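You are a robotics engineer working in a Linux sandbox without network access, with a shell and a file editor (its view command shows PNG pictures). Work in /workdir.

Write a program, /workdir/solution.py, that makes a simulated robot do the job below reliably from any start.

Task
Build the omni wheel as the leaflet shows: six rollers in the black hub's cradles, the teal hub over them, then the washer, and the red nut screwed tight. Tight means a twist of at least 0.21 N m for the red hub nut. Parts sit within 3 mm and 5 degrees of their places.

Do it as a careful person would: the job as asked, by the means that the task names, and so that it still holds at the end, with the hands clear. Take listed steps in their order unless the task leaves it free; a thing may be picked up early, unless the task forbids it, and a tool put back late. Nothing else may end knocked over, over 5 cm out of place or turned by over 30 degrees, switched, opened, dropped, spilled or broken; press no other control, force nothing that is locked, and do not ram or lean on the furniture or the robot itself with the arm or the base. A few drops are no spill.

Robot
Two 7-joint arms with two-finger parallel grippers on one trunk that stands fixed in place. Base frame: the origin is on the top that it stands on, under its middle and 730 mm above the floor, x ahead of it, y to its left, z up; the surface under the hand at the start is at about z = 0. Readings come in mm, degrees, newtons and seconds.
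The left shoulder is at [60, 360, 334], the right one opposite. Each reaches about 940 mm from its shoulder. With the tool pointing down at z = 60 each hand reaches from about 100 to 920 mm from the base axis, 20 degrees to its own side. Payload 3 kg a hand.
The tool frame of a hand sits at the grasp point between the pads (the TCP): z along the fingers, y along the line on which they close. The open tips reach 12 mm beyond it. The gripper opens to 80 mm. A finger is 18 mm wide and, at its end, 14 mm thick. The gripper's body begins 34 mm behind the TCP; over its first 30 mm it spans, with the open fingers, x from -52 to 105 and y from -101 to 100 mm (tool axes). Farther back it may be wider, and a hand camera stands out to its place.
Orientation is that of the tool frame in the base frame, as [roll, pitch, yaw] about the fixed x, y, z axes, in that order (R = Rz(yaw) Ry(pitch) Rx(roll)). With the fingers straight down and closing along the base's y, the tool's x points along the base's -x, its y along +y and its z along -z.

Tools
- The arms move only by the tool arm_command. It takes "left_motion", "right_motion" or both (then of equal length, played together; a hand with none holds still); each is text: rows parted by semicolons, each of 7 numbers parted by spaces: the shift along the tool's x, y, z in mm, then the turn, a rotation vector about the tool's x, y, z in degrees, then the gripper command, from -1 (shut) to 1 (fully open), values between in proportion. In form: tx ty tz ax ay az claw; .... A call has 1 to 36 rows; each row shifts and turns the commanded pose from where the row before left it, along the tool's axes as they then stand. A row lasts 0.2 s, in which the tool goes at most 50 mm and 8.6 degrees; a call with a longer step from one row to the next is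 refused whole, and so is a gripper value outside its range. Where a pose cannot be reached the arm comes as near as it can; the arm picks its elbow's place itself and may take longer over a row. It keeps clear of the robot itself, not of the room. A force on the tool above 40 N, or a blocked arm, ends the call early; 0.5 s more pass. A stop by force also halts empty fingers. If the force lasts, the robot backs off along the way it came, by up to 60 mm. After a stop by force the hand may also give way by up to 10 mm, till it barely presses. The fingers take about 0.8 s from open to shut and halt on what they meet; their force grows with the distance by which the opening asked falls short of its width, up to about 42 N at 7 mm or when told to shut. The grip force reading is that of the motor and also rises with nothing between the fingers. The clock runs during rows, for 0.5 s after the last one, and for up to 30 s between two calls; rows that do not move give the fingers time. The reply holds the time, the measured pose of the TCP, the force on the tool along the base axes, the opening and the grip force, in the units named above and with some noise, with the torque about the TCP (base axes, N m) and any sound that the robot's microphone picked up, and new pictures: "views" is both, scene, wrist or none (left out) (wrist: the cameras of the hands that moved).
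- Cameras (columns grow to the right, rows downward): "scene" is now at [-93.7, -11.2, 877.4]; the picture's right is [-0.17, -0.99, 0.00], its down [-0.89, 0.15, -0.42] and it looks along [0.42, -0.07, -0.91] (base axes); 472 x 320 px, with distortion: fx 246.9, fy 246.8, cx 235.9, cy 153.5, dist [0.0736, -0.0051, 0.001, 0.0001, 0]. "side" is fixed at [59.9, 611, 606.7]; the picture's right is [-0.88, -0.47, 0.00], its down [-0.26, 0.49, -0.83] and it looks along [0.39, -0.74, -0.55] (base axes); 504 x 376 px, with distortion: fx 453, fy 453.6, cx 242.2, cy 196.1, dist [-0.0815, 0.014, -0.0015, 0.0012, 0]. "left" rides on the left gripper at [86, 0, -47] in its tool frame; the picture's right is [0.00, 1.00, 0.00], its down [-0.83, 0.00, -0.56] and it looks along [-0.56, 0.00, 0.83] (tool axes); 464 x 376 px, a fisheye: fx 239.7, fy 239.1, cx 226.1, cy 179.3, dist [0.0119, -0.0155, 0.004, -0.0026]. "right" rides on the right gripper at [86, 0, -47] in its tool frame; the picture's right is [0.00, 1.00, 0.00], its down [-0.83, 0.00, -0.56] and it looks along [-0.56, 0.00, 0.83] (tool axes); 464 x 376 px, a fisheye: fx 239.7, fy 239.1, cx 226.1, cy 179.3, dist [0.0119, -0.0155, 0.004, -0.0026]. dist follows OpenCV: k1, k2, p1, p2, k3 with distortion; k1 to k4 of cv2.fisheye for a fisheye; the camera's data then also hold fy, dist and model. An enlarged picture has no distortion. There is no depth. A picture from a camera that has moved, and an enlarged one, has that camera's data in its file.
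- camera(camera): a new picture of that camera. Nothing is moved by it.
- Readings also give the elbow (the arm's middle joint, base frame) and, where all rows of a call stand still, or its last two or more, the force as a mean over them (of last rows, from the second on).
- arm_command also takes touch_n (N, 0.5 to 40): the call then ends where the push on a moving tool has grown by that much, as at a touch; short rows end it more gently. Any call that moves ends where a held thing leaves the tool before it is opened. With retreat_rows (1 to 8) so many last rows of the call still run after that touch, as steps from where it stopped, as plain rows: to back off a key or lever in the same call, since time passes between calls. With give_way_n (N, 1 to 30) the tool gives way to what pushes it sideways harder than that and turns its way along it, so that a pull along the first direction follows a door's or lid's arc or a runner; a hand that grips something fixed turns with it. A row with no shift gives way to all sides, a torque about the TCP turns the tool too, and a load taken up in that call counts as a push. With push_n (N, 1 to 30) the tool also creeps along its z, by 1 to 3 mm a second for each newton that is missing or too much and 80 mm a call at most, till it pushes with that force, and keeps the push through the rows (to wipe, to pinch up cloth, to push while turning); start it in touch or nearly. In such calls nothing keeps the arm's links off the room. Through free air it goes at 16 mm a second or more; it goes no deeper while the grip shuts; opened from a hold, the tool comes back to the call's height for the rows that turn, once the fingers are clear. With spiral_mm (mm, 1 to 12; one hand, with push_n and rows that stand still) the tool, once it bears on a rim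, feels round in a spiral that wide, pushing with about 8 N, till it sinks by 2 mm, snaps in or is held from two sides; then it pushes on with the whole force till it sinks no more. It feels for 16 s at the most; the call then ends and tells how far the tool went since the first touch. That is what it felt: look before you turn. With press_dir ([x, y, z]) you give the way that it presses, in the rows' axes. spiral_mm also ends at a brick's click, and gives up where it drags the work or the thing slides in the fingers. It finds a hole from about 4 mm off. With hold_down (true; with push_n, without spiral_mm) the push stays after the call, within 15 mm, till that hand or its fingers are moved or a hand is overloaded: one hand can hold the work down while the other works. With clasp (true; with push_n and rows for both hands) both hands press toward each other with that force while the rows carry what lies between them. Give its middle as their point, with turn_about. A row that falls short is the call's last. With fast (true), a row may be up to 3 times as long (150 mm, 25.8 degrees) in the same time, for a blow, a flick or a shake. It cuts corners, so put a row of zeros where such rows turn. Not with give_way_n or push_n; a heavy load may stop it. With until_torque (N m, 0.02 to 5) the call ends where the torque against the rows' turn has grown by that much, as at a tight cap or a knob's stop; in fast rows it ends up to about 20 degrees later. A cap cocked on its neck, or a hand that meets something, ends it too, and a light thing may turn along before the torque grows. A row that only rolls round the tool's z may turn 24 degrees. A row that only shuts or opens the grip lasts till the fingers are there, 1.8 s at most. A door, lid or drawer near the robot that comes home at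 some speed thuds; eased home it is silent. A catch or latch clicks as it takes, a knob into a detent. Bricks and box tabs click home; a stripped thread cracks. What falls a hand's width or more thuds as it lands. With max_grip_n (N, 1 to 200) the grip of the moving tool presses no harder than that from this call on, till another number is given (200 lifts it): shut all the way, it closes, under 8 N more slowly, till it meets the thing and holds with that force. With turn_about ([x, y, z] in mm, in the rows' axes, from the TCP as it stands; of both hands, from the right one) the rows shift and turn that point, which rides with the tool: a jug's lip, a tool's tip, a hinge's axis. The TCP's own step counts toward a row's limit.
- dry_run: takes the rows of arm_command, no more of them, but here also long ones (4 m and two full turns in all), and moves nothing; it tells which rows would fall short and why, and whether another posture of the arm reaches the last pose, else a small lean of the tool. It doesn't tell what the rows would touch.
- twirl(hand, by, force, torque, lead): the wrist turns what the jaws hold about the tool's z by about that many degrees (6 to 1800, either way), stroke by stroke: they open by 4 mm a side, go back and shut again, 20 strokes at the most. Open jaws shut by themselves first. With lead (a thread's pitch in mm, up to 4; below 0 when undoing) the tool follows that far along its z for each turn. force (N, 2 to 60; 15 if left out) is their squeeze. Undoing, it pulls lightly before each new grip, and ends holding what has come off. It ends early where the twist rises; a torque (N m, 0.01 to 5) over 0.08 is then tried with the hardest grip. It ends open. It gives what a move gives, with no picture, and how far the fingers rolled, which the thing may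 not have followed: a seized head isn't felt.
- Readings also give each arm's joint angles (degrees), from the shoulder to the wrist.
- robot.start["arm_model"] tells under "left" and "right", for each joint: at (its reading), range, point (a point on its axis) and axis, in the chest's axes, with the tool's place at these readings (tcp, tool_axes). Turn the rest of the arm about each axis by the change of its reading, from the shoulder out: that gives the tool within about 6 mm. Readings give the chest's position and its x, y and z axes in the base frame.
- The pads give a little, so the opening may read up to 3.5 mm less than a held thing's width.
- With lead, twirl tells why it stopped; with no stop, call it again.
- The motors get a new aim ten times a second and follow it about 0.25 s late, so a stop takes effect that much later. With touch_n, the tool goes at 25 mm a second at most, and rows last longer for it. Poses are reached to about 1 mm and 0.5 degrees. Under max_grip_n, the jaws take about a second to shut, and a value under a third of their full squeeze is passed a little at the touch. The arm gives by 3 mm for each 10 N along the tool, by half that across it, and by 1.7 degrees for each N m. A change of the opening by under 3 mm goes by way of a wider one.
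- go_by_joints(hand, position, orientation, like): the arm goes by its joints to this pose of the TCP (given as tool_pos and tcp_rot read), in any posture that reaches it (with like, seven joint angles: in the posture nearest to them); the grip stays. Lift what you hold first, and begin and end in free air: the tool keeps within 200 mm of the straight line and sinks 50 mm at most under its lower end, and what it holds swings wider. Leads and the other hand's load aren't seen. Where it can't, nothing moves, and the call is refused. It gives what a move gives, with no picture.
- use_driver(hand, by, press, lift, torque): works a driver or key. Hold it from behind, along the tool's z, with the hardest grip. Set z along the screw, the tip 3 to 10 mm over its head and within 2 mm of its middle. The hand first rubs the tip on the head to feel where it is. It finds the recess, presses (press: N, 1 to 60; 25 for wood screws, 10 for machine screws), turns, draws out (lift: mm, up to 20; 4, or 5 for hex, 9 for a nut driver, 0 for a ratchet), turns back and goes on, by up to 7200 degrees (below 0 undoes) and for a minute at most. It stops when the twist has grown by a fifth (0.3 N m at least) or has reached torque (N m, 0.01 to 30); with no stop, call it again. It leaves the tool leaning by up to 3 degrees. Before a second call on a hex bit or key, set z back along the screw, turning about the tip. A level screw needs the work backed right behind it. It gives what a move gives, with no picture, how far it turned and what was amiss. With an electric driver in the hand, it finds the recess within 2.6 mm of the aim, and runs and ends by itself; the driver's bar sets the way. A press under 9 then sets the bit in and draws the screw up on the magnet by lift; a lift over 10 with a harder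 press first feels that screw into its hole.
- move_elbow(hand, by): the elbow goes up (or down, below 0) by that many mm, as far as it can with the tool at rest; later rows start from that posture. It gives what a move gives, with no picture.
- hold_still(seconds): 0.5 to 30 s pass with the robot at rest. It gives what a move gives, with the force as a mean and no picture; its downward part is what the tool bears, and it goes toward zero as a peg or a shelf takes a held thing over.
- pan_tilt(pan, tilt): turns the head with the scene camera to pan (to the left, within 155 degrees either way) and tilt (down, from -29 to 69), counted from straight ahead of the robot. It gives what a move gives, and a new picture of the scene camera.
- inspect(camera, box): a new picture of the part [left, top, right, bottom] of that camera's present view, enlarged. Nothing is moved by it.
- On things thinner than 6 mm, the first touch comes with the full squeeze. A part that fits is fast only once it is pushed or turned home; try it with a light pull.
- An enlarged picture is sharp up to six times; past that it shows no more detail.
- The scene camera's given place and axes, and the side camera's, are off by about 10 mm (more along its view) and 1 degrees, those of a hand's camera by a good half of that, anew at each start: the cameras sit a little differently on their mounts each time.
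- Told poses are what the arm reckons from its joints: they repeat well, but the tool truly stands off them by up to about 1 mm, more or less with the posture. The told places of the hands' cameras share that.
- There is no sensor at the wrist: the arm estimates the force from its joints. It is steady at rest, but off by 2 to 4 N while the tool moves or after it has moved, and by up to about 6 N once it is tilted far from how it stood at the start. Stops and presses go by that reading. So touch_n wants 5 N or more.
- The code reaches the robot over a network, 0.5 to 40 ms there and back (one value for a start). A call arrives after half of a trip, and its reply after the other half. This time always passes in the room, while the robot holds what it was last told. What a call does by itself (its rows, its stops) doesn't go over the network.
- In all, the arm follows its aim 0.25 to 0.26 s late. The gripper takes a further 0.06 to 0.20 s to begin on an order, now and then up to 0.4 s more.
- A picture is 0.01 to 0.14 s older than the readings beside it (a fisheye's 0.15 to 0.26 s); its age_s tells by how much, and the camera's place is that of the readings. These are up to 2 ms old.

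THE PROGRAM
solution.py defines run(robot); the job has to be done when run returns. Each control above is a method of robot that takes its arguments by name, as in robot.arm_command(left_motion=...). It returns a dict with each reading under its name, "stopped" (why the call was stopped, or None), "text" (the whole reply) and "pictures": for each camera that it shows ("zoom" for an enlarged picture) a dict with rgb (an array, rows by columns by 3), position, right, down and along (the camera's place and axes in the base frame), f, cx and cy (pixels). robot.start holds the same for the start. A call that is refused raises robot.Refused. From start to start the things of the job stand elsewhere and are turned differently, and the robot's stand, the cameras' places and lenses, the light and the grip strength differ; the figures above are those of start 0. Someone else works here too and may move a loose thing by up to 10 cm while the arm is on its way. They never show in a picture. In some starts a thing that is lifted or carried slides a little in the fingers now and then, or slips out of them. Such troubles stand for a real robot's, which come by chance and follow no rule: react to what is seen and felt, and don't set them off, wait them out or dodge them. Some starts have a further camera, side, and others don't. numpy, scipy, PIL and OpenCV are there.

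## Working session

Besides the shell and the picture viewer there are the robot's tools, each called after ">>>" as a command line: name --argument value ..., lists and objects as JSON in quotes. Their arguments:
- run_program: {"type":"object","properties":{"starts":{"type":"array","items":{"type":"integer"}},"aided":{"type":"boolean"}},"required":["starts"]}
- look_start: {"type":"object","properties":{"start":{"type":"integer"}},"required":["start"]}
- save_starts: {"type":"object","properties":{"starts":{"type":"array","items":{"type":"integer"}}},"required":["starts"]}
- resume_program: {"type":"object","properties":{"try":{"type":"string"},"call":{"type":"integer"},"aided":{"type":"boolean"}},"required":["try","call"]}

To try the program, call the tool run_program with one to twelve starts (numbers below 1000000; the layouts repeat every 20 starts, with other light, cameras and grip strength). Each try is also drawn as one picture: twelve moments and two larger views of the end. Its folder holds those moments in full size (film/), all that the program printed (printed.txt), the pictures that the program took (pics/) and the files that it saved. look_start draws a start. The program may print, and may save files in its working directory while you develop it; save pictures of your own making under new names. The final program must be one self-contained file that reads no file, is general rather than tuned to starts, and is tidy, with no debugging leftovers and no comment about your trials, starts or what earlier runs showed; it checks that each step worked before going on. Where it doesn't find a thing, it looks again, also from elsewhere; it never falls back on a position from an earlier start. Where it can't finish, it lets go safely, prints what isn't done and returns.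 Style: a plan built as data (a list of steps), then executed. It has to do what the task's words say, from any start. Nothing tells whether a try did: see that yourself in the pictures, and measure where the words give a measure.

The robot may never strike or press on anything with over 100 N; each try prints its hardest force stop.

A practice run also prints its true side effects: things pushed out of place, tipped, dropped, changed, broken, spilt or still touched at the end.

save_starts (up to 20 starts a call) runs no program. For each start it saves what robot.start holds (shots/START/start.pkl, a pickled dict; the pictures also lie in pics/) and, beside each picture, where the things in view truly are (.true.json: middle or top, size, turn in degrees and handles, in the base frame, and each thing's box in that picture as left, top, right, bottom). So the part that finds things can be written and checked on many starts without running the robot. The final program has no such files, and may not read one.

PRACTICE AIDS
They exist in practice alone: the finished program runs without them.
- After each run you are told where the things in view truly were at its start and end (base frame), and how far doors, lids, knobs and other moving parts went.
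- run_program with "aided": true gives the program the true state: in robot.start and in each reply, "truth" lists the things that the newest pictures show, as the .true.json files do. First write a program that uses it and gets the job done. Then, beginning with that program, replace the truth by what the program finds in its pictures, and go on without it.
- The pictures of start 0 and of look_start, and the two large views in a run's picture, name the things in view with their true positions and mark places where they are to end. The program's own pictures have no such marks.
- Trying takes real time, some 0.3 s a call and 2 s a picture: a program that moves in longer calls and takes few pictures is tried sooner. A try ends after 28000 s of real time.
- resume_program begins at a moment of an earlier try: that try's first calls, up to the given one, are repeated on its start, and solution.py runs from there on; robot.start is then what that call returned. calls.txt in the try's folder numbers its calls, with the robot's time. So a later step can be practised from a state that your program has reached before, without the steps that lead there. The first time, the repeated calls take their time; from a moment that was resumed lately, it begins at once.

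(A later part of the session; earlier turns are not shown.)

View /tmp/a.png

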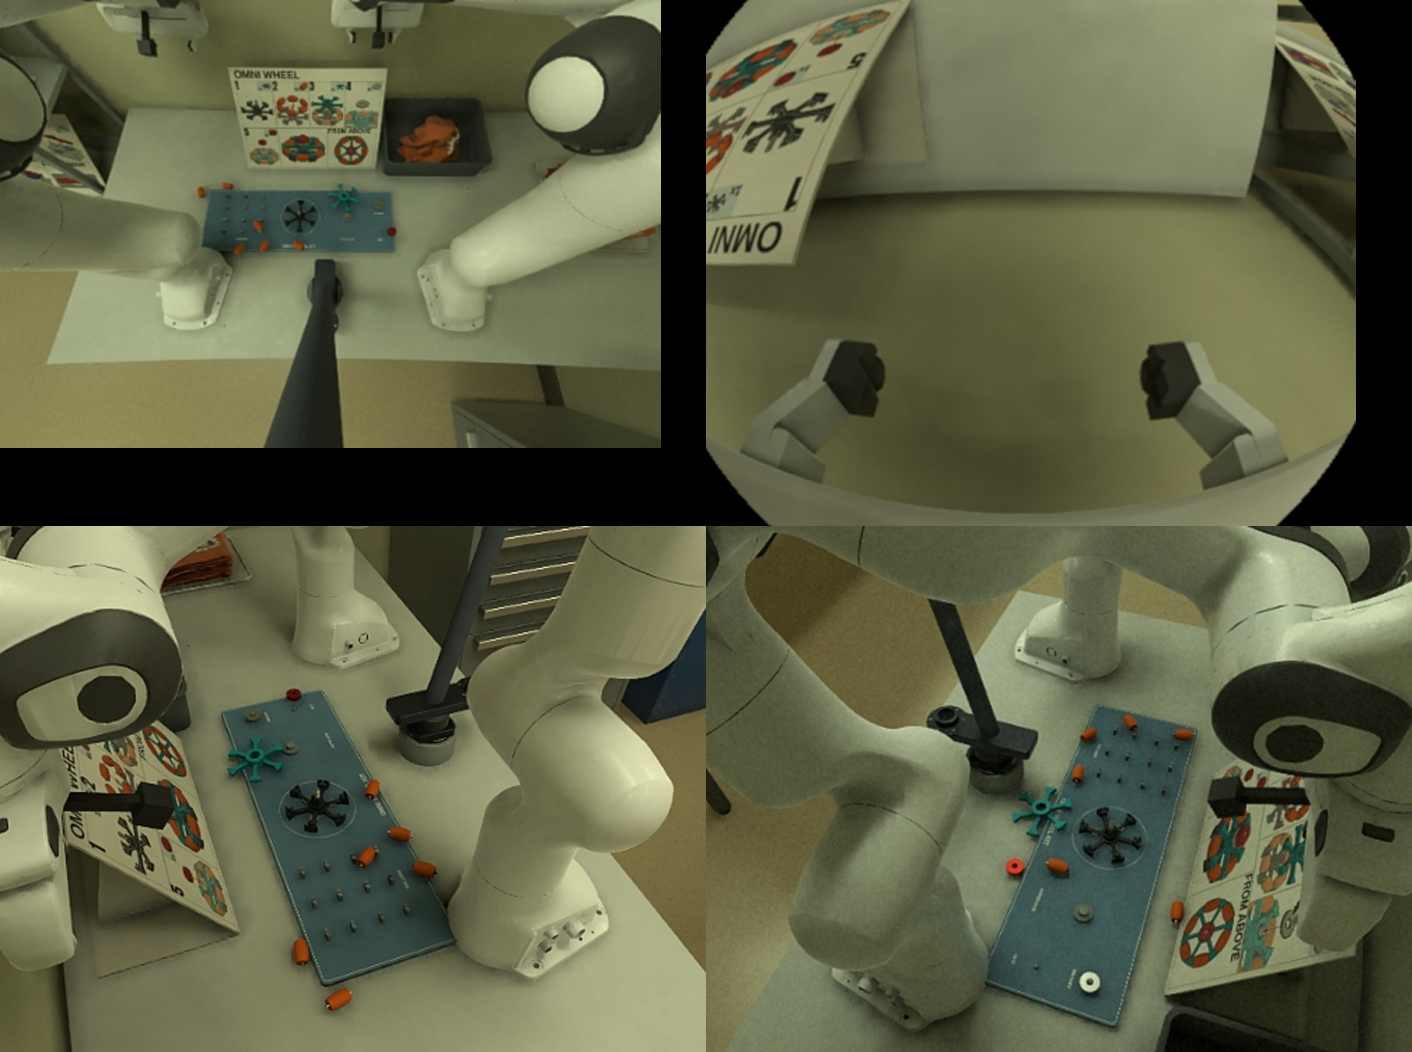

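```bash
cd /workdir && cat build.sh && wc -l src/*.py dev/*.py && cat src/a_geom.py
```

```text
#!/bin/bash
cd /workdir
if [ "$1" = final ]; then cat src/[a-z]_*.py | grep -v '# DEV$' > solution.py; else cat src/[a-z]_*.py dev/harness.py > solution.py; fi
python3 -m py_compile solution.py && wc -l solution.py
   241 src/a_geom.py
    89 src/b_arm.py
   138 src/b_hand.py
   217 src/c_fit.py
   171 src/d_world.py
   207 src/e_see.py
   144 src/f_plan.py
   299 src/g_job.py
    67 dev/base.py
    40 dev/collect1.py
    47 dev/exp2.py
    43 dev/exp3.py
     9 dev/exp_head.py
    26 dev/grid.py
    84 dev/harness.py
    17 dev/lg.py
    67 dev/meas.py
     6 dev/mk.py
    10 dev/mont.py
    20 dev/off.py
    15 dev/plot.py
     4 dev/rep.py
    19 dev/t_cal.py
    33 dev/t_dims.py
    11 dev/t_find.py
    10 dev/t_leaf.py
    21 dev/t_ortho.py
    54 dev/t_plan.py
    73 dev/t_shape.py
    30 dev/t_wash.py
    33 dev/why.py
    23 dev/x1.py
    20 dev/x2.py
    26 dev/x3.py
    30 dev/x4.py
    28 dev/x5.py
  2372 total
import functools
import itertools
import math
from collections import namedtuple

import cv2
import numpy as np
from scipy.ndimage import map_coordinates
from scipy.optimize import least_squares, minimize
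from scipy.spatial.transform import Rotation

UP = np.array([0.0, 0.0, 1.0])
BOARD_TOP = 8.0
RING_RADIUS = 60.0


# ---------------------------------------------------------------- poses

def pose(place=(0, 0, 0), axes=None):
    T = np.eye(4)
    T[:3, 3] = place
    if axes is not None:
        T[:3, :3] = axes
    return T


def turn(axis, degrees):
    return pose(axes=Rotation.from_euler(axis, degrees, degrees=True).as_matrix())


def nudge(v):
    """The pose made of a shift (mm) and a rotation vector (degrees)."""
    return pose(v[:3], Rotation.from_rotvec(np.radians(v[3:6])).as_matrix())


def rotvec(T):
    return np.degrees(Rotation.from_matrix(T[:3, :3]).as_rotvec())


def inv(T):
    return pose(-T[:3, :3].T @ T[:3, 3], T[:3, :3].T)


def apply(T, points):
    return np.asarray(points, float) @ T[:3, :3].T + T[:3, 3]


def norm(v):
    return np.linalg.norm(v, axis=-1)


def unit(v):
    return v / (norm(v)[..., None] + 1e-12)


def wrap(degrees, period=360.0):
    return (degrees + period / 2) % period - period / 2


def angle(u, v):
    return math.degrees(math.acos(np.clip(unit(u) @ unit(v), -1, 1)))


def bearing(v):
    return math.degrees(math.atan2(v[1], v[0]))


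def downward(place, yaw):
    """The tool pointing straight down, its camera looking along the bearing yaw."""
    return pose(place) @ turn('z', yaw) @ turn('y', 180)


def raised(T, by):
    return pose(UP * by) @ T


def circle(radius, z=0.0, count=36):
    a = np.arange(count) * 2 * np.pi / count
    return np.c_[radius * np.cos(a), radius * np.sin(a), np.full(count, z)]


class Setback(Exception):
    """A step did not work; looking again and retrying may cure it."""


# ---------------------------------------------------------------- pictures

class View:
    """A picture with its camera. mount corrects the camera's told pose."""

    def __init__(self, picture, mount=np.eye(4)):
        self.rgb = picture['rgb']
        axes = np.column_stack([picture[k] for k in ('right', 'down', 'along')])
        self.told = pose(picture['position'], Rotation.from_matrix(axes).as_matrix())
        self.pose = self.told @ mount
        self.focal = np.array([picture['f'], picture.get('fy', picture['f'])])
        self.middle = np.array([picture['cx'], picture['cy']])
        self.fisheye = picture.get('model') == 'fisheye'
        self.dist = np.array(picture.get('dist', np.zeros(5)), float)

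    @property
    def eye(self):
        return self.pose[:3, 3]

    def _bend(self, t):
        terms = self.dist[:4] if self.fisheye else self.dist[:2]
        return 1 + sum(k * t ** (2 * i + 2) for i, k in enumerate(terms))

    def project(self, points):
        q = apply(inv(self.pose), points)
        side = np.hypot(q[..., 0], q[..., 1]) + 1e-9
        off = np.minimum(np.arctan2(side, q[..., 2]), 1.3)
        t = off if self.fisheye else np.tan(off)
        return q[..., :2] * (t * self._bend(t) / side)[..., None] * self.focal + self.middle

    def rays(self, pixels):
        a = (np.asarray(pixels, float) - self.middle) / self.focal
        r = norm(a) + 1e-9
        t = r
        for _ in range(6):
            t = r / self._bend(t)
        off = t if self.fisheye else np.arctan(t)
        local = np.concatenate([a * (np.sin(off) / r)[..., None], np.cos(off)[..., None]], -1)
        return local @ self.pose[:3, :3].T

    def at_height(self, pixels, z):
        d = self.rays(pixels)
        return self.eye + d * ((z - self.eye[2]) / np.minimum(d[..., 2:], -0.05))

    def shows(self, pixels, border=2):
        h, w = self.rgb.shape[:2]
        return np.all((pixels >= border) & (pixels <= np.array([w, h]) - 1 - border), axis=-1)

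    def sample(self, image, pixels):
        """Values of an image of this view at fractional pixels; 0 outside it."""
        if image.ndim == 3:
            return np.stack([self.sample(image[..., c], pixels) for c in range(image.shape[2])], -1)
        return map_coordinates(image.astype(np.float32), [pixels[..., 1], pixels[..., 0]], order=1)

    def from_above(self, image, middle, half, cell):
        """The image laid on the level plane through middle, and each cell's place."""
        steps = np.arange(-half, half + cell / 2, cell)
        y, x = np.meshgrid(steps, steps)
        places = np.stack([x, y, 0 * x], -1) + middle
        return self.sample(image, self.project(places)), places


def blueness(rgb):
    c = cv2.GaussianBlur(rgb.astype(np.float32), (0, 0), 1.0) + 4
    return np.log(c[..., 2] / c[..., 0])


def find_board(view):
    """Rough middle and yaw of the blue kit board, or None."""
    blue, places = view.from_above(blueness(view.rgb) + 10, np.array([350, 0, BOARD_TOP]), 650, 4.0)
    seen = blue > 5
    if not seen.any():
        return None
    mask = (blue > np.median(blue[seen]) + 0.33).astype(np.uint8)
    mask = cv2.morphologyEx(mask, cv2.MORPH_OPEN, np.ones((5, 5), np.uint8))
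    count, labels, stats, _ = cv2.connectedComponentsWithStats(mask)
    if count < 2 or stats[1:, 4].max() * 16 < 50000:
        return None
    points = places[labels == 1 + stats[1:, 4].argmax()][:, :2]
    middle, size, yaw = cv2.minAreaRect(points.astype(np.float32))
    yaw = wrap(yaw + (90 if size[0] > size[1] else 0), 180)
    return pose([*middle, 0]) @ turn('z', yaw)


def thin_lines(view, width):
    """How much brighter each pixel is than its surround, for lines under width pixels."""
    red = cv2.GaussianBlur(view.rgb[..., 0].astype(np.float32), (0, 0), 0.6)
    size = 2 * int(width) + 3
    floor = cv2.morphologyEx(red, cv2.MORPH_OPEN, np.ones((size, size), np.uint8))
    return (red - floor) / (floor + 20)


def search_ring(view, guess, reach):
    """Rough middle of the white ring within reach of guess."""
    scale = view.focal[0] / norm(guess - view.eye)
    lines = np.clip(thin_lines(view, 1.5 * scale), 0, 0.3)
    flat, places = view.from_above(lines, guess, reach + 70, 1.0)
    steps = np.arange(-70, 71.0)
    distance = np.hypot(*np.meshgrid(steps, steps))
    best = (-1.0, guess)
    for radius in RING_RADIUS * np.arange(0.9, 1.11, 0.02):
        off = distance - radius
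        stencil = np.exp(-off ** 2 / 3) - 0.5 * np.exp(-off ** 2 / 12)
        score = cv2.matchTemplate(flat, stencil.astype(np.float32), cv2.TM_CCORR)
        i, j = np.unravel_index(score.argmax(), score.shape)
        if score[i, j] > best[0]:
            ahead = places[i + 70, j + 70] - view.eye
            best = (score[i, j], view.eye + ahead * RING_RADIUS / radius)
    return best[1]


def ring_pixels(view, middle, width):
    """Pixels on the white line that runs within width mm of a ring about middle."""
    lines = thin_lines(view, 1.5 * view.focal[0] / norm(middle - view.eye))
    radii = RING_RADIUS + np.arange(-width, width + 0.01, 0.1)
    pixels = view.project(middle + circle(1, count=180)[:, None] * radii[:, None])
    profile = view.sample(lines, pixels)
    peak, where = profile.max(1), profile.argmax(1)
    weight = np.clip(profile - peak[:, None] / 2, 0, None)
    weight *= np.abs(np.arange(len(radii)) - where[:, None]) < 12
    good = (peak > 0.12) & view.shows(pixels).all(1) & (weight[:, 0] == 0) & (weight[:, -1] == 0)
    return (pixels[good] * weight[good, :, None]).sum(1) / weight[good].sum(1)[:, None]


def ring_misses(view, pixels, middle):
    return norm(view.at_height(pixels, middle[2]) - middle) - RING_RADIUS


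def fit_ring(view, guess, widths=(4.0, 2.0), doubt=10.0):
    """Middle of the white ring near guess, or None. doubt: how far its height may be off."""
    middle = guess
    for width in widths:
        pixels = ring_pixels(view, middle, width)
        if len(pixels) < 40:
            return None
        middle = least_squares(lambda m: np.r_[ring_misses(view, pixels, m) / 0.2, (m[2] - guess[2]) / doubt],
                               middle, loss='soft_l1').x
    return middle if (np.abs(ring_misses(view, pixels, middle)) < 0.7).sum() >= 40 else None


def fit_mount(views, middles):
    """How a hand camera truly sits, and the ring's middle, from its views of the ring."""
    sightings = [ring_pixels(view, middle, 2.5) for view, middle in zip(views, middles)]
    sway = np.array([[view.eye[2] / 1500] for view in views])

    def misses(x):
        slack = x[8:].reshape(-1, 3)
        parts = [x[:3] / 10, x[3:6] / 2, (slack / sway).ravel()]
        for view, pixels, off in zip(views, sightings, slack):
            view.pose = view.told @ nudge(x[:6])
            parts.append(ring_misses(view, pixels, np.r_[x[6:8], BOARD_TOP] + off) / 0.3)
        return np.concatenate(parts)

    x = np.r_[np.zeros(6), np.mean(middles, 0)[:2], np.zeros(3 * len(views))]
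    x = least_squares(misses, least_squares(misses, x).x, loss='soft_l1').x
    return nudge(x[:6]), np.r_[x[6:8], BOARD_TOP], np.abs(x[8:]).max()
```

```bash
cd /workdir && cat src/b_arm.py src/b_hand.py src/c_fit.py
```

```text
# ---------------------------------------------------------------- arm kinematics

JOINT_MARGIN = 7.0


class Kinematics:
    """Forward and inverse kinematics of one arm, for many postures at once (degrees, mm)."""

    def __init__(self, start, name):
        model = start['arm_model'][name]
        chest = pose(start['chest position'], np.transpose(start['chest axes']))
        self.at = np.array(model['at'])
        self.low, self.high = np.transpose(model['range'])
        self.points = apply(chest, model['point'])
        self.axes = unit(np.array(model['axis']) @ chest[:3, :3].T)
        self.tool = chest @ pose(model['tcp'], Rotation.from_matrix(np.transpose(model['tool_axes'])).as_matrix())
        bent = [self.bones(np.r_[0, 0, 0, elbow, 0, 0, 0]) for elbow in (self.high[3] - JOINT_MARGIN, 30)]
        self.spans = [norm(bones[2] - bones[0]) for bones in bent]

    def links(self, q):
        """For each posture, how each of the seven links has moved from its place at the start."""
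        spins = np.radians(q - self.at)[..., None] * self.axes
        R = Rotation.from_rotvec(spins.reshape(-1, 3)).as_matrix().reshape(-1, 7, 3, 3)
        T = np.tile(np.eye(4), (len(R), 7, 1, 1))
        T[..., :3, :3] = R
        T[..., :3, 3] = self.points - np.einsum('njab,jb->nja', R, self.points)
        for j in range(1, 7):
            T[:, j] = T[:, j - 1] @ T[:, j]
        return T

    def forward(self, q):
        return self.links(q)[:, 6] @ self.tool

    def bones(self, q):
        """Shoulder, elbow, wrist and flange of one posture."""
        T = self.links(q)[0]
        return np.array([apply(T[j], self.points[j]) for j in (1, 3, 5, 6)])

    def inverse(self, goals, seeds):
        """Postures near the seeds that reach the goals, and which of them do."""
        q, goals = np.array(seeds, float), np.array(goals)
        for _ in range(30):
            T = self.links(q)
            tool = T[:, 6] @ self.tool
            axes = np.einsum('njab,jb->nja', T[..., :3, :3], self.axes)
            points = np.einsum('njab,jb->nja', T[..., :3, :3], self.points) + T[..., :3, 3]
            spin = Rotation.from_matrix(goals[:, :3, :3] @ tool[:, :3, :3].transpose(0, 2, 1)).as_rotvec()
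            miss = np.c_[(goals[:, :3, 3] - tool[:, :3, 3]) / 300, spin]
            if norm(miss).max() < 5e-4:
                break
            J = np.concatenate([np.cross(axes, tool[:, None, :3, 3] - points) / 300, axes], -1)
            step = np.einsum('nja,na->nj', J, np.linalg.solve(
                J.transpose(0, 2, 1) @ J + 1e-4 * np.eye(6), miss[..., None])[..., 0])
            step *= np.minimum(1, 0.4 / (np.abs(step).max(1, keepdims=True) + 1e-9))
            q = np.clip(q + np.degrees(step), self.low + JOINT_MARGIN, self.high - JOINT_MARGIN)
        return q, norm(miss) < 3e-3

    def may_reach(self, goals):
        """A quick test that rules out the goals whose wrist would be too near to the shoulder or too far."""
        along = goals[:, :3, 2]
        inward = self.points[1] - goals[:, :3, 3] + 207 * along
        span = norm(inward - 88 * unit(inward - along * (inward * along).sum(1, keepdims=True)))
        return (span > self.spans[0] - 5) & (span < self.spans[1] + 15)

    def solve(self, goals):
        """Elbow-up postures for the goals, and a cost for each: infinite where there is none."""
        goals = np.array(goals)
        seeds = np.tile([0.0, 20, 0, 125, 0, 35, 0], (len(goals), 1))
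        out = goals[:, :3, 3] - 200 * goals[:, :3, 2] - self.points[1]
        seeds[:, 0] = np.degrees(np.arctan2(out[:, 1], out[:, 0])) * self.axes[0, 2]
        left = self.forward(seeds)[:, :3, :3].transpose(0, 2, 1) @ goals[:, :3, :3]
        roll = np.degrees(np.arctan2(left[:, 1, 0] - left[:, 0, 1], left[:, 0, 0] + left[:, 1, 1]))
        middle = (self.low[6] + self.high[6]) / 2
        seeds[:, 6] = middle + wrap(roll * np.sign(self.axes[6] @ self.tool[:3, 2]) - middle)
        q, reached = self.inverse(goals, seeds)
        cramp = np.clip(1 - np.minimum(q - self.low, self.high - q) / 30, 0, None).sum(1)
        return q, np.where(reached, 2 * cramp + np.abs(q[:, [2, 4]]).sum(1) / 60, np.inf)

    def track(self, q, path):
        """The postures along a path from the posture q, or None if it leaves the arm's reach."""
        postures = []
        for T in path:
            (q,), (reached,) = self.inverse([T], [q])
            if not reached:
                return None
            postures.append(q)
        return postures


# ---------------------------------------------------------------- the hands

SIDES = {'left': 1, 'right': -1}
TIP = 12.0
SQUEEZE = 18.0


def backed(T, by):
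    return T @ pose([0, 0, -by])


def steps_between(A, B, shift, swing):
    """Evenly spaced poses after A up to B, at most shift mm and swing degrees apart."""
    way, spin = B[:3, 3] - A[:3, 3], rotvec(inv(A) @ B)
    count = max(1, math.ceil(max(norm(way) / shift, norm(spin) / swing)))
    return [pose(way * s) @ A @ nudge([0, 0, 0, *(spin * s)]) for s in np.arange(1, count + 1) / count]


def apart(A, B):
    """Distance and angle between two poses."""
    return norm(A[:3, 3] - B[:3, 3]), norm(rotvec(inv(A) @ B))


class Hand:
    """One arm with its gripper and its camera."""

    def __init__(self, robot, name, readings):
        self.robot, self.name, self.readings = robot, name, readings
        self.side = SIDES[name]
        self.arm = Kinematics(robot.start, name)
        self.claw = min(self.opening / 40 - 1, 1)
        self.lens = robot.start['pictures'][name]
        self.camera_on_tool = inv(self.tool) @ View(self.lens).told
        self.mount = np.eye(4)
        self.calibrated = False

    def read(self, what):
        return self.readings[f'{self.name}_{what}']

    @property
    def tool(self):
        return pose(self.read('tool_pos'), Rotation.from_euler('xyz', self.read('tcp_rot'), degrees=True).as_matrix())

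    @property
    def opening(self):
        return self.read('opening')

    @property
    def posture(self):
        return np.array(self.read('joint angles'))

    def order(self, control, **arguments):
        reply = getattr(self.robot, control)(**arguments)
        self.readings.update(reply)
        return reply

    def rows(self, poses):
        steps = [inv(A) @ B for A, B in zip([self.tool] + poses, poses)]
        return [[*S[:3, 3], *rotvec(S), self.claw] for S in steps]

    def rest(self, count=2):
        return [[0] * 6 + [self.claw]] * count

    def motion(self, rows):
        return {f'{self.name}_motion': '; '.join(' '.join(f'{v:.3f}' for v in row) for row in rows)}

    def play(self, rows, **options):
        """Runs the rows; tells why they were stopped, or None."""
        for i in range(0, len(rows), 36):
            stopped = self.order('arm_command', **self.motion(rows[i:i + 36]), **options)['stopped']
            if stopped:
                return stopped
        return None

    def follow(self, path, pace=25.0, **options):
        """Moves through the poses of path; tells why it was stopped, or None."""
        poses = [self.tool]
        for T in path:
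            poses += steps_between(poses[-1], T, pace, 8.0)
        return self.play(self.rows(poses[1:]) + self.rest(), **options)

    def move(self, path, pace=25.0):
        """Moves through free air and checks that it arrives."""
        stopped = self.follow(path, pace)
        off, askew = apart(self.tool, path[-1])
        if stopped or off > 4 or askew > 3:
            raise Setback(f'the {self.name} hand did not arrive ({stopped or "out of reach"})')

    def settle(self, T):
        """Takes out the last fraction of a millimetre."""
        for _ in range(4):
            off, askew = apart(self.tool, T)
            if off < 0.25 and askew < 0.4:
                break
            self.move([T], 10)

    def in_reach(self, path):
        """Whether the robot itself finds the whole path within reach."""
        corners = [path[i] for i in np.unique(np.linspace(0, len(path) - 1, 30).round().astype(int))]
        return 'fall short' not in self.robot.dry_run(**self.motion(self.rows(corners)))['text']

    def jump(self, T):
        """Goes by joints to a pose high in free air, taking up the elbow-up posture."""
        angles = Rotation.from_matrix(T[:3, :3]).as_euler('xyz', degrees=True)
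        reply = self.order('go_by_joints', hand=self.name, position=T[:3, 3].tolist(),
                           orientation=angles.tolist(), like=self.arm.solve([T])[0][0].tolist())
        self.play(self.rest())
        if reply['stopped'] or apart(self.tool, T)[0] > 10:
            raise Setback(f'the {self.name} arm did not arrive ({reply["stopped"]})')

    def open(self, width):
        self.claw = float(np.clip(width / 40 - 1, -1, 1))
        self.play(self.rest(4))

    def shut(self):
        self.claw = -1.0
        self.play(self.rest(5), max_grip_n=SQUEEZE)

    def fingers(self):
        """The two fingers as convex bodies, where they are now."""
        return [apply(self.tool, np.vstack([block((-9, 9), (0, 14.5), (TIP, -6)), block((-10, 10), (0, 26), (-22, -34))])
                      * [1, side, 1] + [0, side * self.opening / 2, 0]) for side in (1, -1)]

    def view(self):
        return View(self.robot.camera(camera=self.name)['pictures'][self.name], self.mount)

    def zoom(self, points):
        """An enlarged picture that takes in the given points."""
        camera = View(self.lens)
        camera.pose = self.tool @ self.camera_on_tool @ self.mount
        pixels = camera.project(points)
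        size = np.array(camera.rgb.shape[1::-1])
        middle, half = (pixels.max(0) + pixels.min(0)) / 2, max(np.ptp(pixels, axis=0).max() / 2, 38)
        low, high = np.clip(middle - half, 0, size - 40), np.clip(middle + half, 40, size)
        reply = self.robot.inspect(camera=self.name, box=[int(v) for v in (*low, *high)])
        return View(reply['pictures']['zoom'], self.mount)


# ---------------------------------------------------------------- fitting shapes to pictures

def lathe(profile, count=36):
    """Points of a round body about z; profile lists (radius, z)."""
    return np.vstack([circle(radius, z, count) for radius, z in profile])


def block(xs, ys, zs):
    return np.array(list(itertools.product(xs, ys, zs)), float)


def sixfold(points):
    return [apply(turn('z', 60 * k), points) for k in range(6)]


def shares(rgb):
    """Red, green and blue as shares of the strongest of them."""
    c = rgb.astype(np.float32) + 2
    return np.moveaxis(c / c.max(-1, keepdims=True), -1, 0)


def below(value, limit, soft=0.12):
    return np.clip(0.5 + (limit - value) / (2 * soft), 0, 1)


def orange(rgb):
    r, g, b = shares(rgb)
    return np.minimum.reduce([below(g, 0.66), below(-g, -0.24, 0.06), below(b, 0.4), below(-rgb[..., 0].astype(float), -25, 10)])


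def red(rgb):
    r, g, b = shares(rgb)
    return np.minimum.reduce([below(g - b, 0.16, 0.06), below(g, 0.55), below(-rgb[..., 0].astype(float), -22, 10)])


def teal(rgb):
    r, g, b = shares(rgb)
    return np.minimum.reduce([below(r, 0.45, 0.08), below(-g, -0.85), below(-rgb[..., 1].astype(float), -25, 10)])


def hull(view, points):
    """Indices and pixels of the corners of a convex body's outline, anticlockwise."""
    pixels = view.project(points)
    corners = cv2.convexHull(pixels.astype(np.float32), returnPoints=False)[:, 0]
    return corners, pixels[corners]


def outward(corners):
    along = unit(np.roll(corners, -1, 0) - corners)
    return np.c_[along[:, 1], -along[:, 0]]


def covered(pixels, corners, margin):
    return np.einsum('nka,ka->nk', pixels[:, None] - corners, outward(corners)).max(1) < margin


def outline(view, pieces, T, screens, spacing=1.0):
    """Points on the visible outline of convex pieces at pose T, with their normals in the picture."""
    scale = view.focal[0] / norm(T[:3, 3] - view.eye)
    hulls = [hull(view, apply(T, piece)) for piece in pieces]
    hidden = [hull(view, screen)[1] for screen in screens]
    points, normals = [], []
    for piece, (index, corners) in zip(pieces, hulls):
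        ends = np.cumsum(norm(np.roll(corners, -1, 0) - corners))
        marks = np.arange(0.25, ends[-1], spacing * scale)
        edge = np.searchsorted(ends, marks)
        back = ((ends[edge] - marks) / np.diff(ends, prepend=0)[edge])[:, None]
        found = piece[index[edge]] * back + piece[np.roll(index, -1)[edge]] * (1 - back)
        pixels = view.project(apply(T, found))
        keep = view.shows(pixels, 6)
        for other in [c for _, c in hulls if c is not corners] + hidden:
            keep &= ~covered(pixels, other, 0.7 * scale)
        points.append(found[keep])
        normals.append(outward(corners)[edge[keep]])
    return np.vstack(points), np.vstack(normals)


def edges_near(view, colour, pixels, normals, reach):
    """For each pixel, how far along its normal the colour ends, and whether it clearly does."""
    steps = np.linspace(-1, 1, 61) * (reach + 4)
    rgb = view.sample(view.rgb, pixels[:, None] + normals[:, None] * steps[:, None])
    span = max(2, round(3.5 / (steps[1] - steps[0])))
    total = np.cumsum(colour(rgb), 1)
    drop = (2 * total[:, span:-span] - total[:, :-2 * span] - total[:, 2 * span:]) / span
    best = (drop * (1 - 0.5 * (steps[span:-span] / steps[-1]) ** 2)).argmax(1)
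    rows = np.arange(len(pixels))
    window = rgb[rows[:, None], best[:, None] + np.arange(2 * span + 1)]
    inside, outside = window[:, :2].mean(1), window[:, -2:].mean(1)
    mix = np.einsum('nka,na->nk', window - outside[:, None], inside - outside) / (norm(inside - outside)[:, None] ** 2 + 1)
    return steps[best] + (np.clip(mix, 0, 1).sum(1) - 0.5) * (steps[1] - steps[0]), drop[rows, best] > 0.3


def soft(misses):
    """Misses tamed so that the large ones count little."""
    return np.sign(misses) * np.sqrt(np.log1p(misses ** 2))


def fit_outline(views, pieces, colour, T, belief, reaches=(4, 3, 2, 1, 0.6), screens=lambda view, T: []):
    """Pose near T at which the outline lies on the colour's edges, and the share of it that does.

    belief(T) gives further misses, in standard deviations; reaches are the search widths in mm."""
    share = 0.0
    for reach in reaches:
        marks = []
        for view in views:
            scale = view.focal[0] / norm(T[:3, 3] - view.eye)
            points, normals = outline(view, pieces, T, screens(view, T))
            pixels = view.project(apply(T, points))
            offsets, clear = edges_near(view, colour, pixels, normals, reach * scale)
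            marks.append((view, points[clear], normals[clear], (pixels + normals * offsets[:, None])[clear],
                          max(0.3 * reach * scale, 0.6), len(points)))
        if sum(len(m[1]) for m in marks) < 12:
            return T, 0.0

        def misses(x):
            return np.concatenate([(((view.project(apply(T @ nudge(x), points)) - seen) * normals).sum(1) + x[6]) / noise
                                   for view, points, normals, seen, noise, _ in marks])

        def softened(x):
            return np.r_[soft(misses(x)), belief(T @ nudge(x)), x[:6] / 50, x[6] / 0.3]

        x = least_squares(softened, np.zeros(7), max_nfev=8).x
        share = (np.abs(misses(x)) < 2).sum() / sum(m[5] for m in marks)
        T = T @ nudge(x)
    return T, share


def silhouette(view, bodies, swell=0):
    """Mask of the convex bodies in the picture, grown by swell pixels."""
    mask = np.zeros(view.rgb.shape[:2], np.uint8)
    for body in bodies:
        corners = np.clip(hull(view, body)[1], -4000, 4000)
        cv2.fillConvexPoly(mask, np.round(corners * 8).astype(np.int32), 1, shift=3)
    return cv2.dilate(mask, np.ones((2 * swell + 1,) * 2, np.uint8)) > 0


def slide_onto(view, pieces, T, score):
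    """How well the shape matches a score picture at best, and its pose moved level to that spot."""
    shrink = min(1.0, 1.5 * norm(T[:3, 3] - view.eye) / view.focal[0])
    shape, score = (cv2.resize(image.astype(np.float32), None, fx=shrink, fy=shrink, interpolation=cv2.INTER_AREA)
                    for image in (silhouette(view, [apply(T, piece) for piece in pieces]), score))
    rim = cv2.dilate(shape, np.ones((7, 7), np.uint8)) - shape
    if shape.sum() < 10 or rim.sum() < 10:
        return 0.0, T
    x, y, w, h = cv2.boundingRect((rim + shape > 0).astype(np.uint8))
    stencil = (shape / shape.sum() - 0.6 * rim / rim.sum())[y:y + h, x:x + w]
    match = cv2.matchTemplate(np.pad(score, ((h // 2,), (w // 2,))), stencil, cv2.TM_CCORR)
    _, best, _, (u, v) = cv2.minMaxLoc(match)
    pixel = view.project(T[:3, 3]) + np.array([u - w // 2 - x, v - h // 2 - y]) / shrink
    return best, pose(view.at_height(pixel, T[2, 3]), T[:3, :3])


def slopes(view, blur):
    """How fast the three colours change along the picture's columns and rows, per blur pixels."""
    image = np.log(cv2.GaussianBlur(view.rgb.astype(np.float32), (0, 0), blur) + 12)
    return [np.stack(np.gradient(image[..., c], axis=(1, 0)), -1) * blur for c in range(3)]


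def edge_strength(field, pixels, normals):
    """From 0 to 1: how clearly an edge crosses each normal at its pixel."""
    flat = pixels.astype(np.float32).reshape(-1, len(normals), 2)
    found = np.stack([cv2.remap(plane, flat, None, cv2.INTER_LINEAR) for plane in field], -2)
    across = norm((found * normals[:, None]).sum(-1))
    along = norm((found * normals[:, None, ::-1] * [1, -1]).sum(-1))
    excess = np.maximum(across - 1.5 * along, 0)
    return excess / (excess + 0.02)


def rim_points(view, rims, T, screens):
    """Visible points of round edges at pose T, and their normals in the picture.

    Each rim is (radius, z, the range of its outward direction's share towards the camera in which it shows)."""
    toward = unit(apply(inv(T), view.eye) * [1, 1, 0])
    rings = [circle(1, count=int(6 * radius)) for radius, _, _ in rims]
    points = np.vstack([ring[(ring @ toward >= low) & (ring @ toward <= high)] * radius + UP * z
                        for ring, (radius, z, (low, high)) in zip(rings, rims)])
    pixels = view.project(apply(T, points))
    tangents = unit(view.project(apply(T @ turn('z', 0.5), points)) - pixels)
    keep = view.shows(pixels, 4)
    for screen in screens:
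        keep &= ~covered(pixels, hull(view, screen)[1], 0.4 * view.focal[0] / norm(T[:3, 3] - view.eye))
    return points[keep], tangents[keep, ::-1] * [1, -1]


def fit_rims(view, rims, starts, belief, screens, reach):
    """Pose within reach mm of one of the starts at which round edges of any colour match best, and how well."""
    scale = view.focal[0] / norm(starts[0][:3, 3] - view.eye)
    coarse, fine = (slopes(view, max(0.7, blur * scale)) for blur in (0.25, 0.1))
    steps = np.arange(-reach, reach + 0.1, 0.35) * scale
    shifts = block(steps, steps, [0])[:, :2]
    guesses = []
    for T in starts:
        points, normals = rim_points(view, rims, T, screens)
        if len(points) > 30:
            scores = edge_strength(coarse, view.project(apply(T, points)) + shifts[:, None], normals).mean(1)
            ray = view.rays(view.project(T[:3, 3]) + shifts[scores.argmax()])
            T = pose(view.eye + ray * norm(T[:3, 3] - view.eye), T[:3, :3])
            guesses.append((scores.max() - (soft(belief(T)) ** 2).sum() / 200, T))
    best = (starts[0], 0.0, -np.inf)
    for _, T in sorted(guesses, key=lambda guess: -guess[0])[:3]:
        for field, size in ((coarse, 1.0), (fine, 0.3)):
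            points, normals = rim_points(view, rims, T, screens)
            axes = np.column_stack([*view.pose[:3, :2].T, 3 * unit(T[:3, 3] - view.eye)])

            def placed(x):
                return pose(axes @ x[:3]) @ T @ nudge([0, 0, 0, *(5 * x[3:]), 0])

            def match(P):
                return edge_strength(field, view.project(apply(P, points)), normals).mean()

            found = minimize(lambda x: (belief(placed(x)) ** 2).sum() / 200 - match(placed(x)), np.zeros(5), method='Nelder-Mead',
                             options={'initial_simplex': size * 0.3 * np.eye(6, 5, -1), 'xatol': 0.02, 'fatol': 1e-3})
            T = placed(found.x)
        best = max(best, (T, match(T), -found.fun), key=lambda fit: fit[2])
    return best[:2]
```

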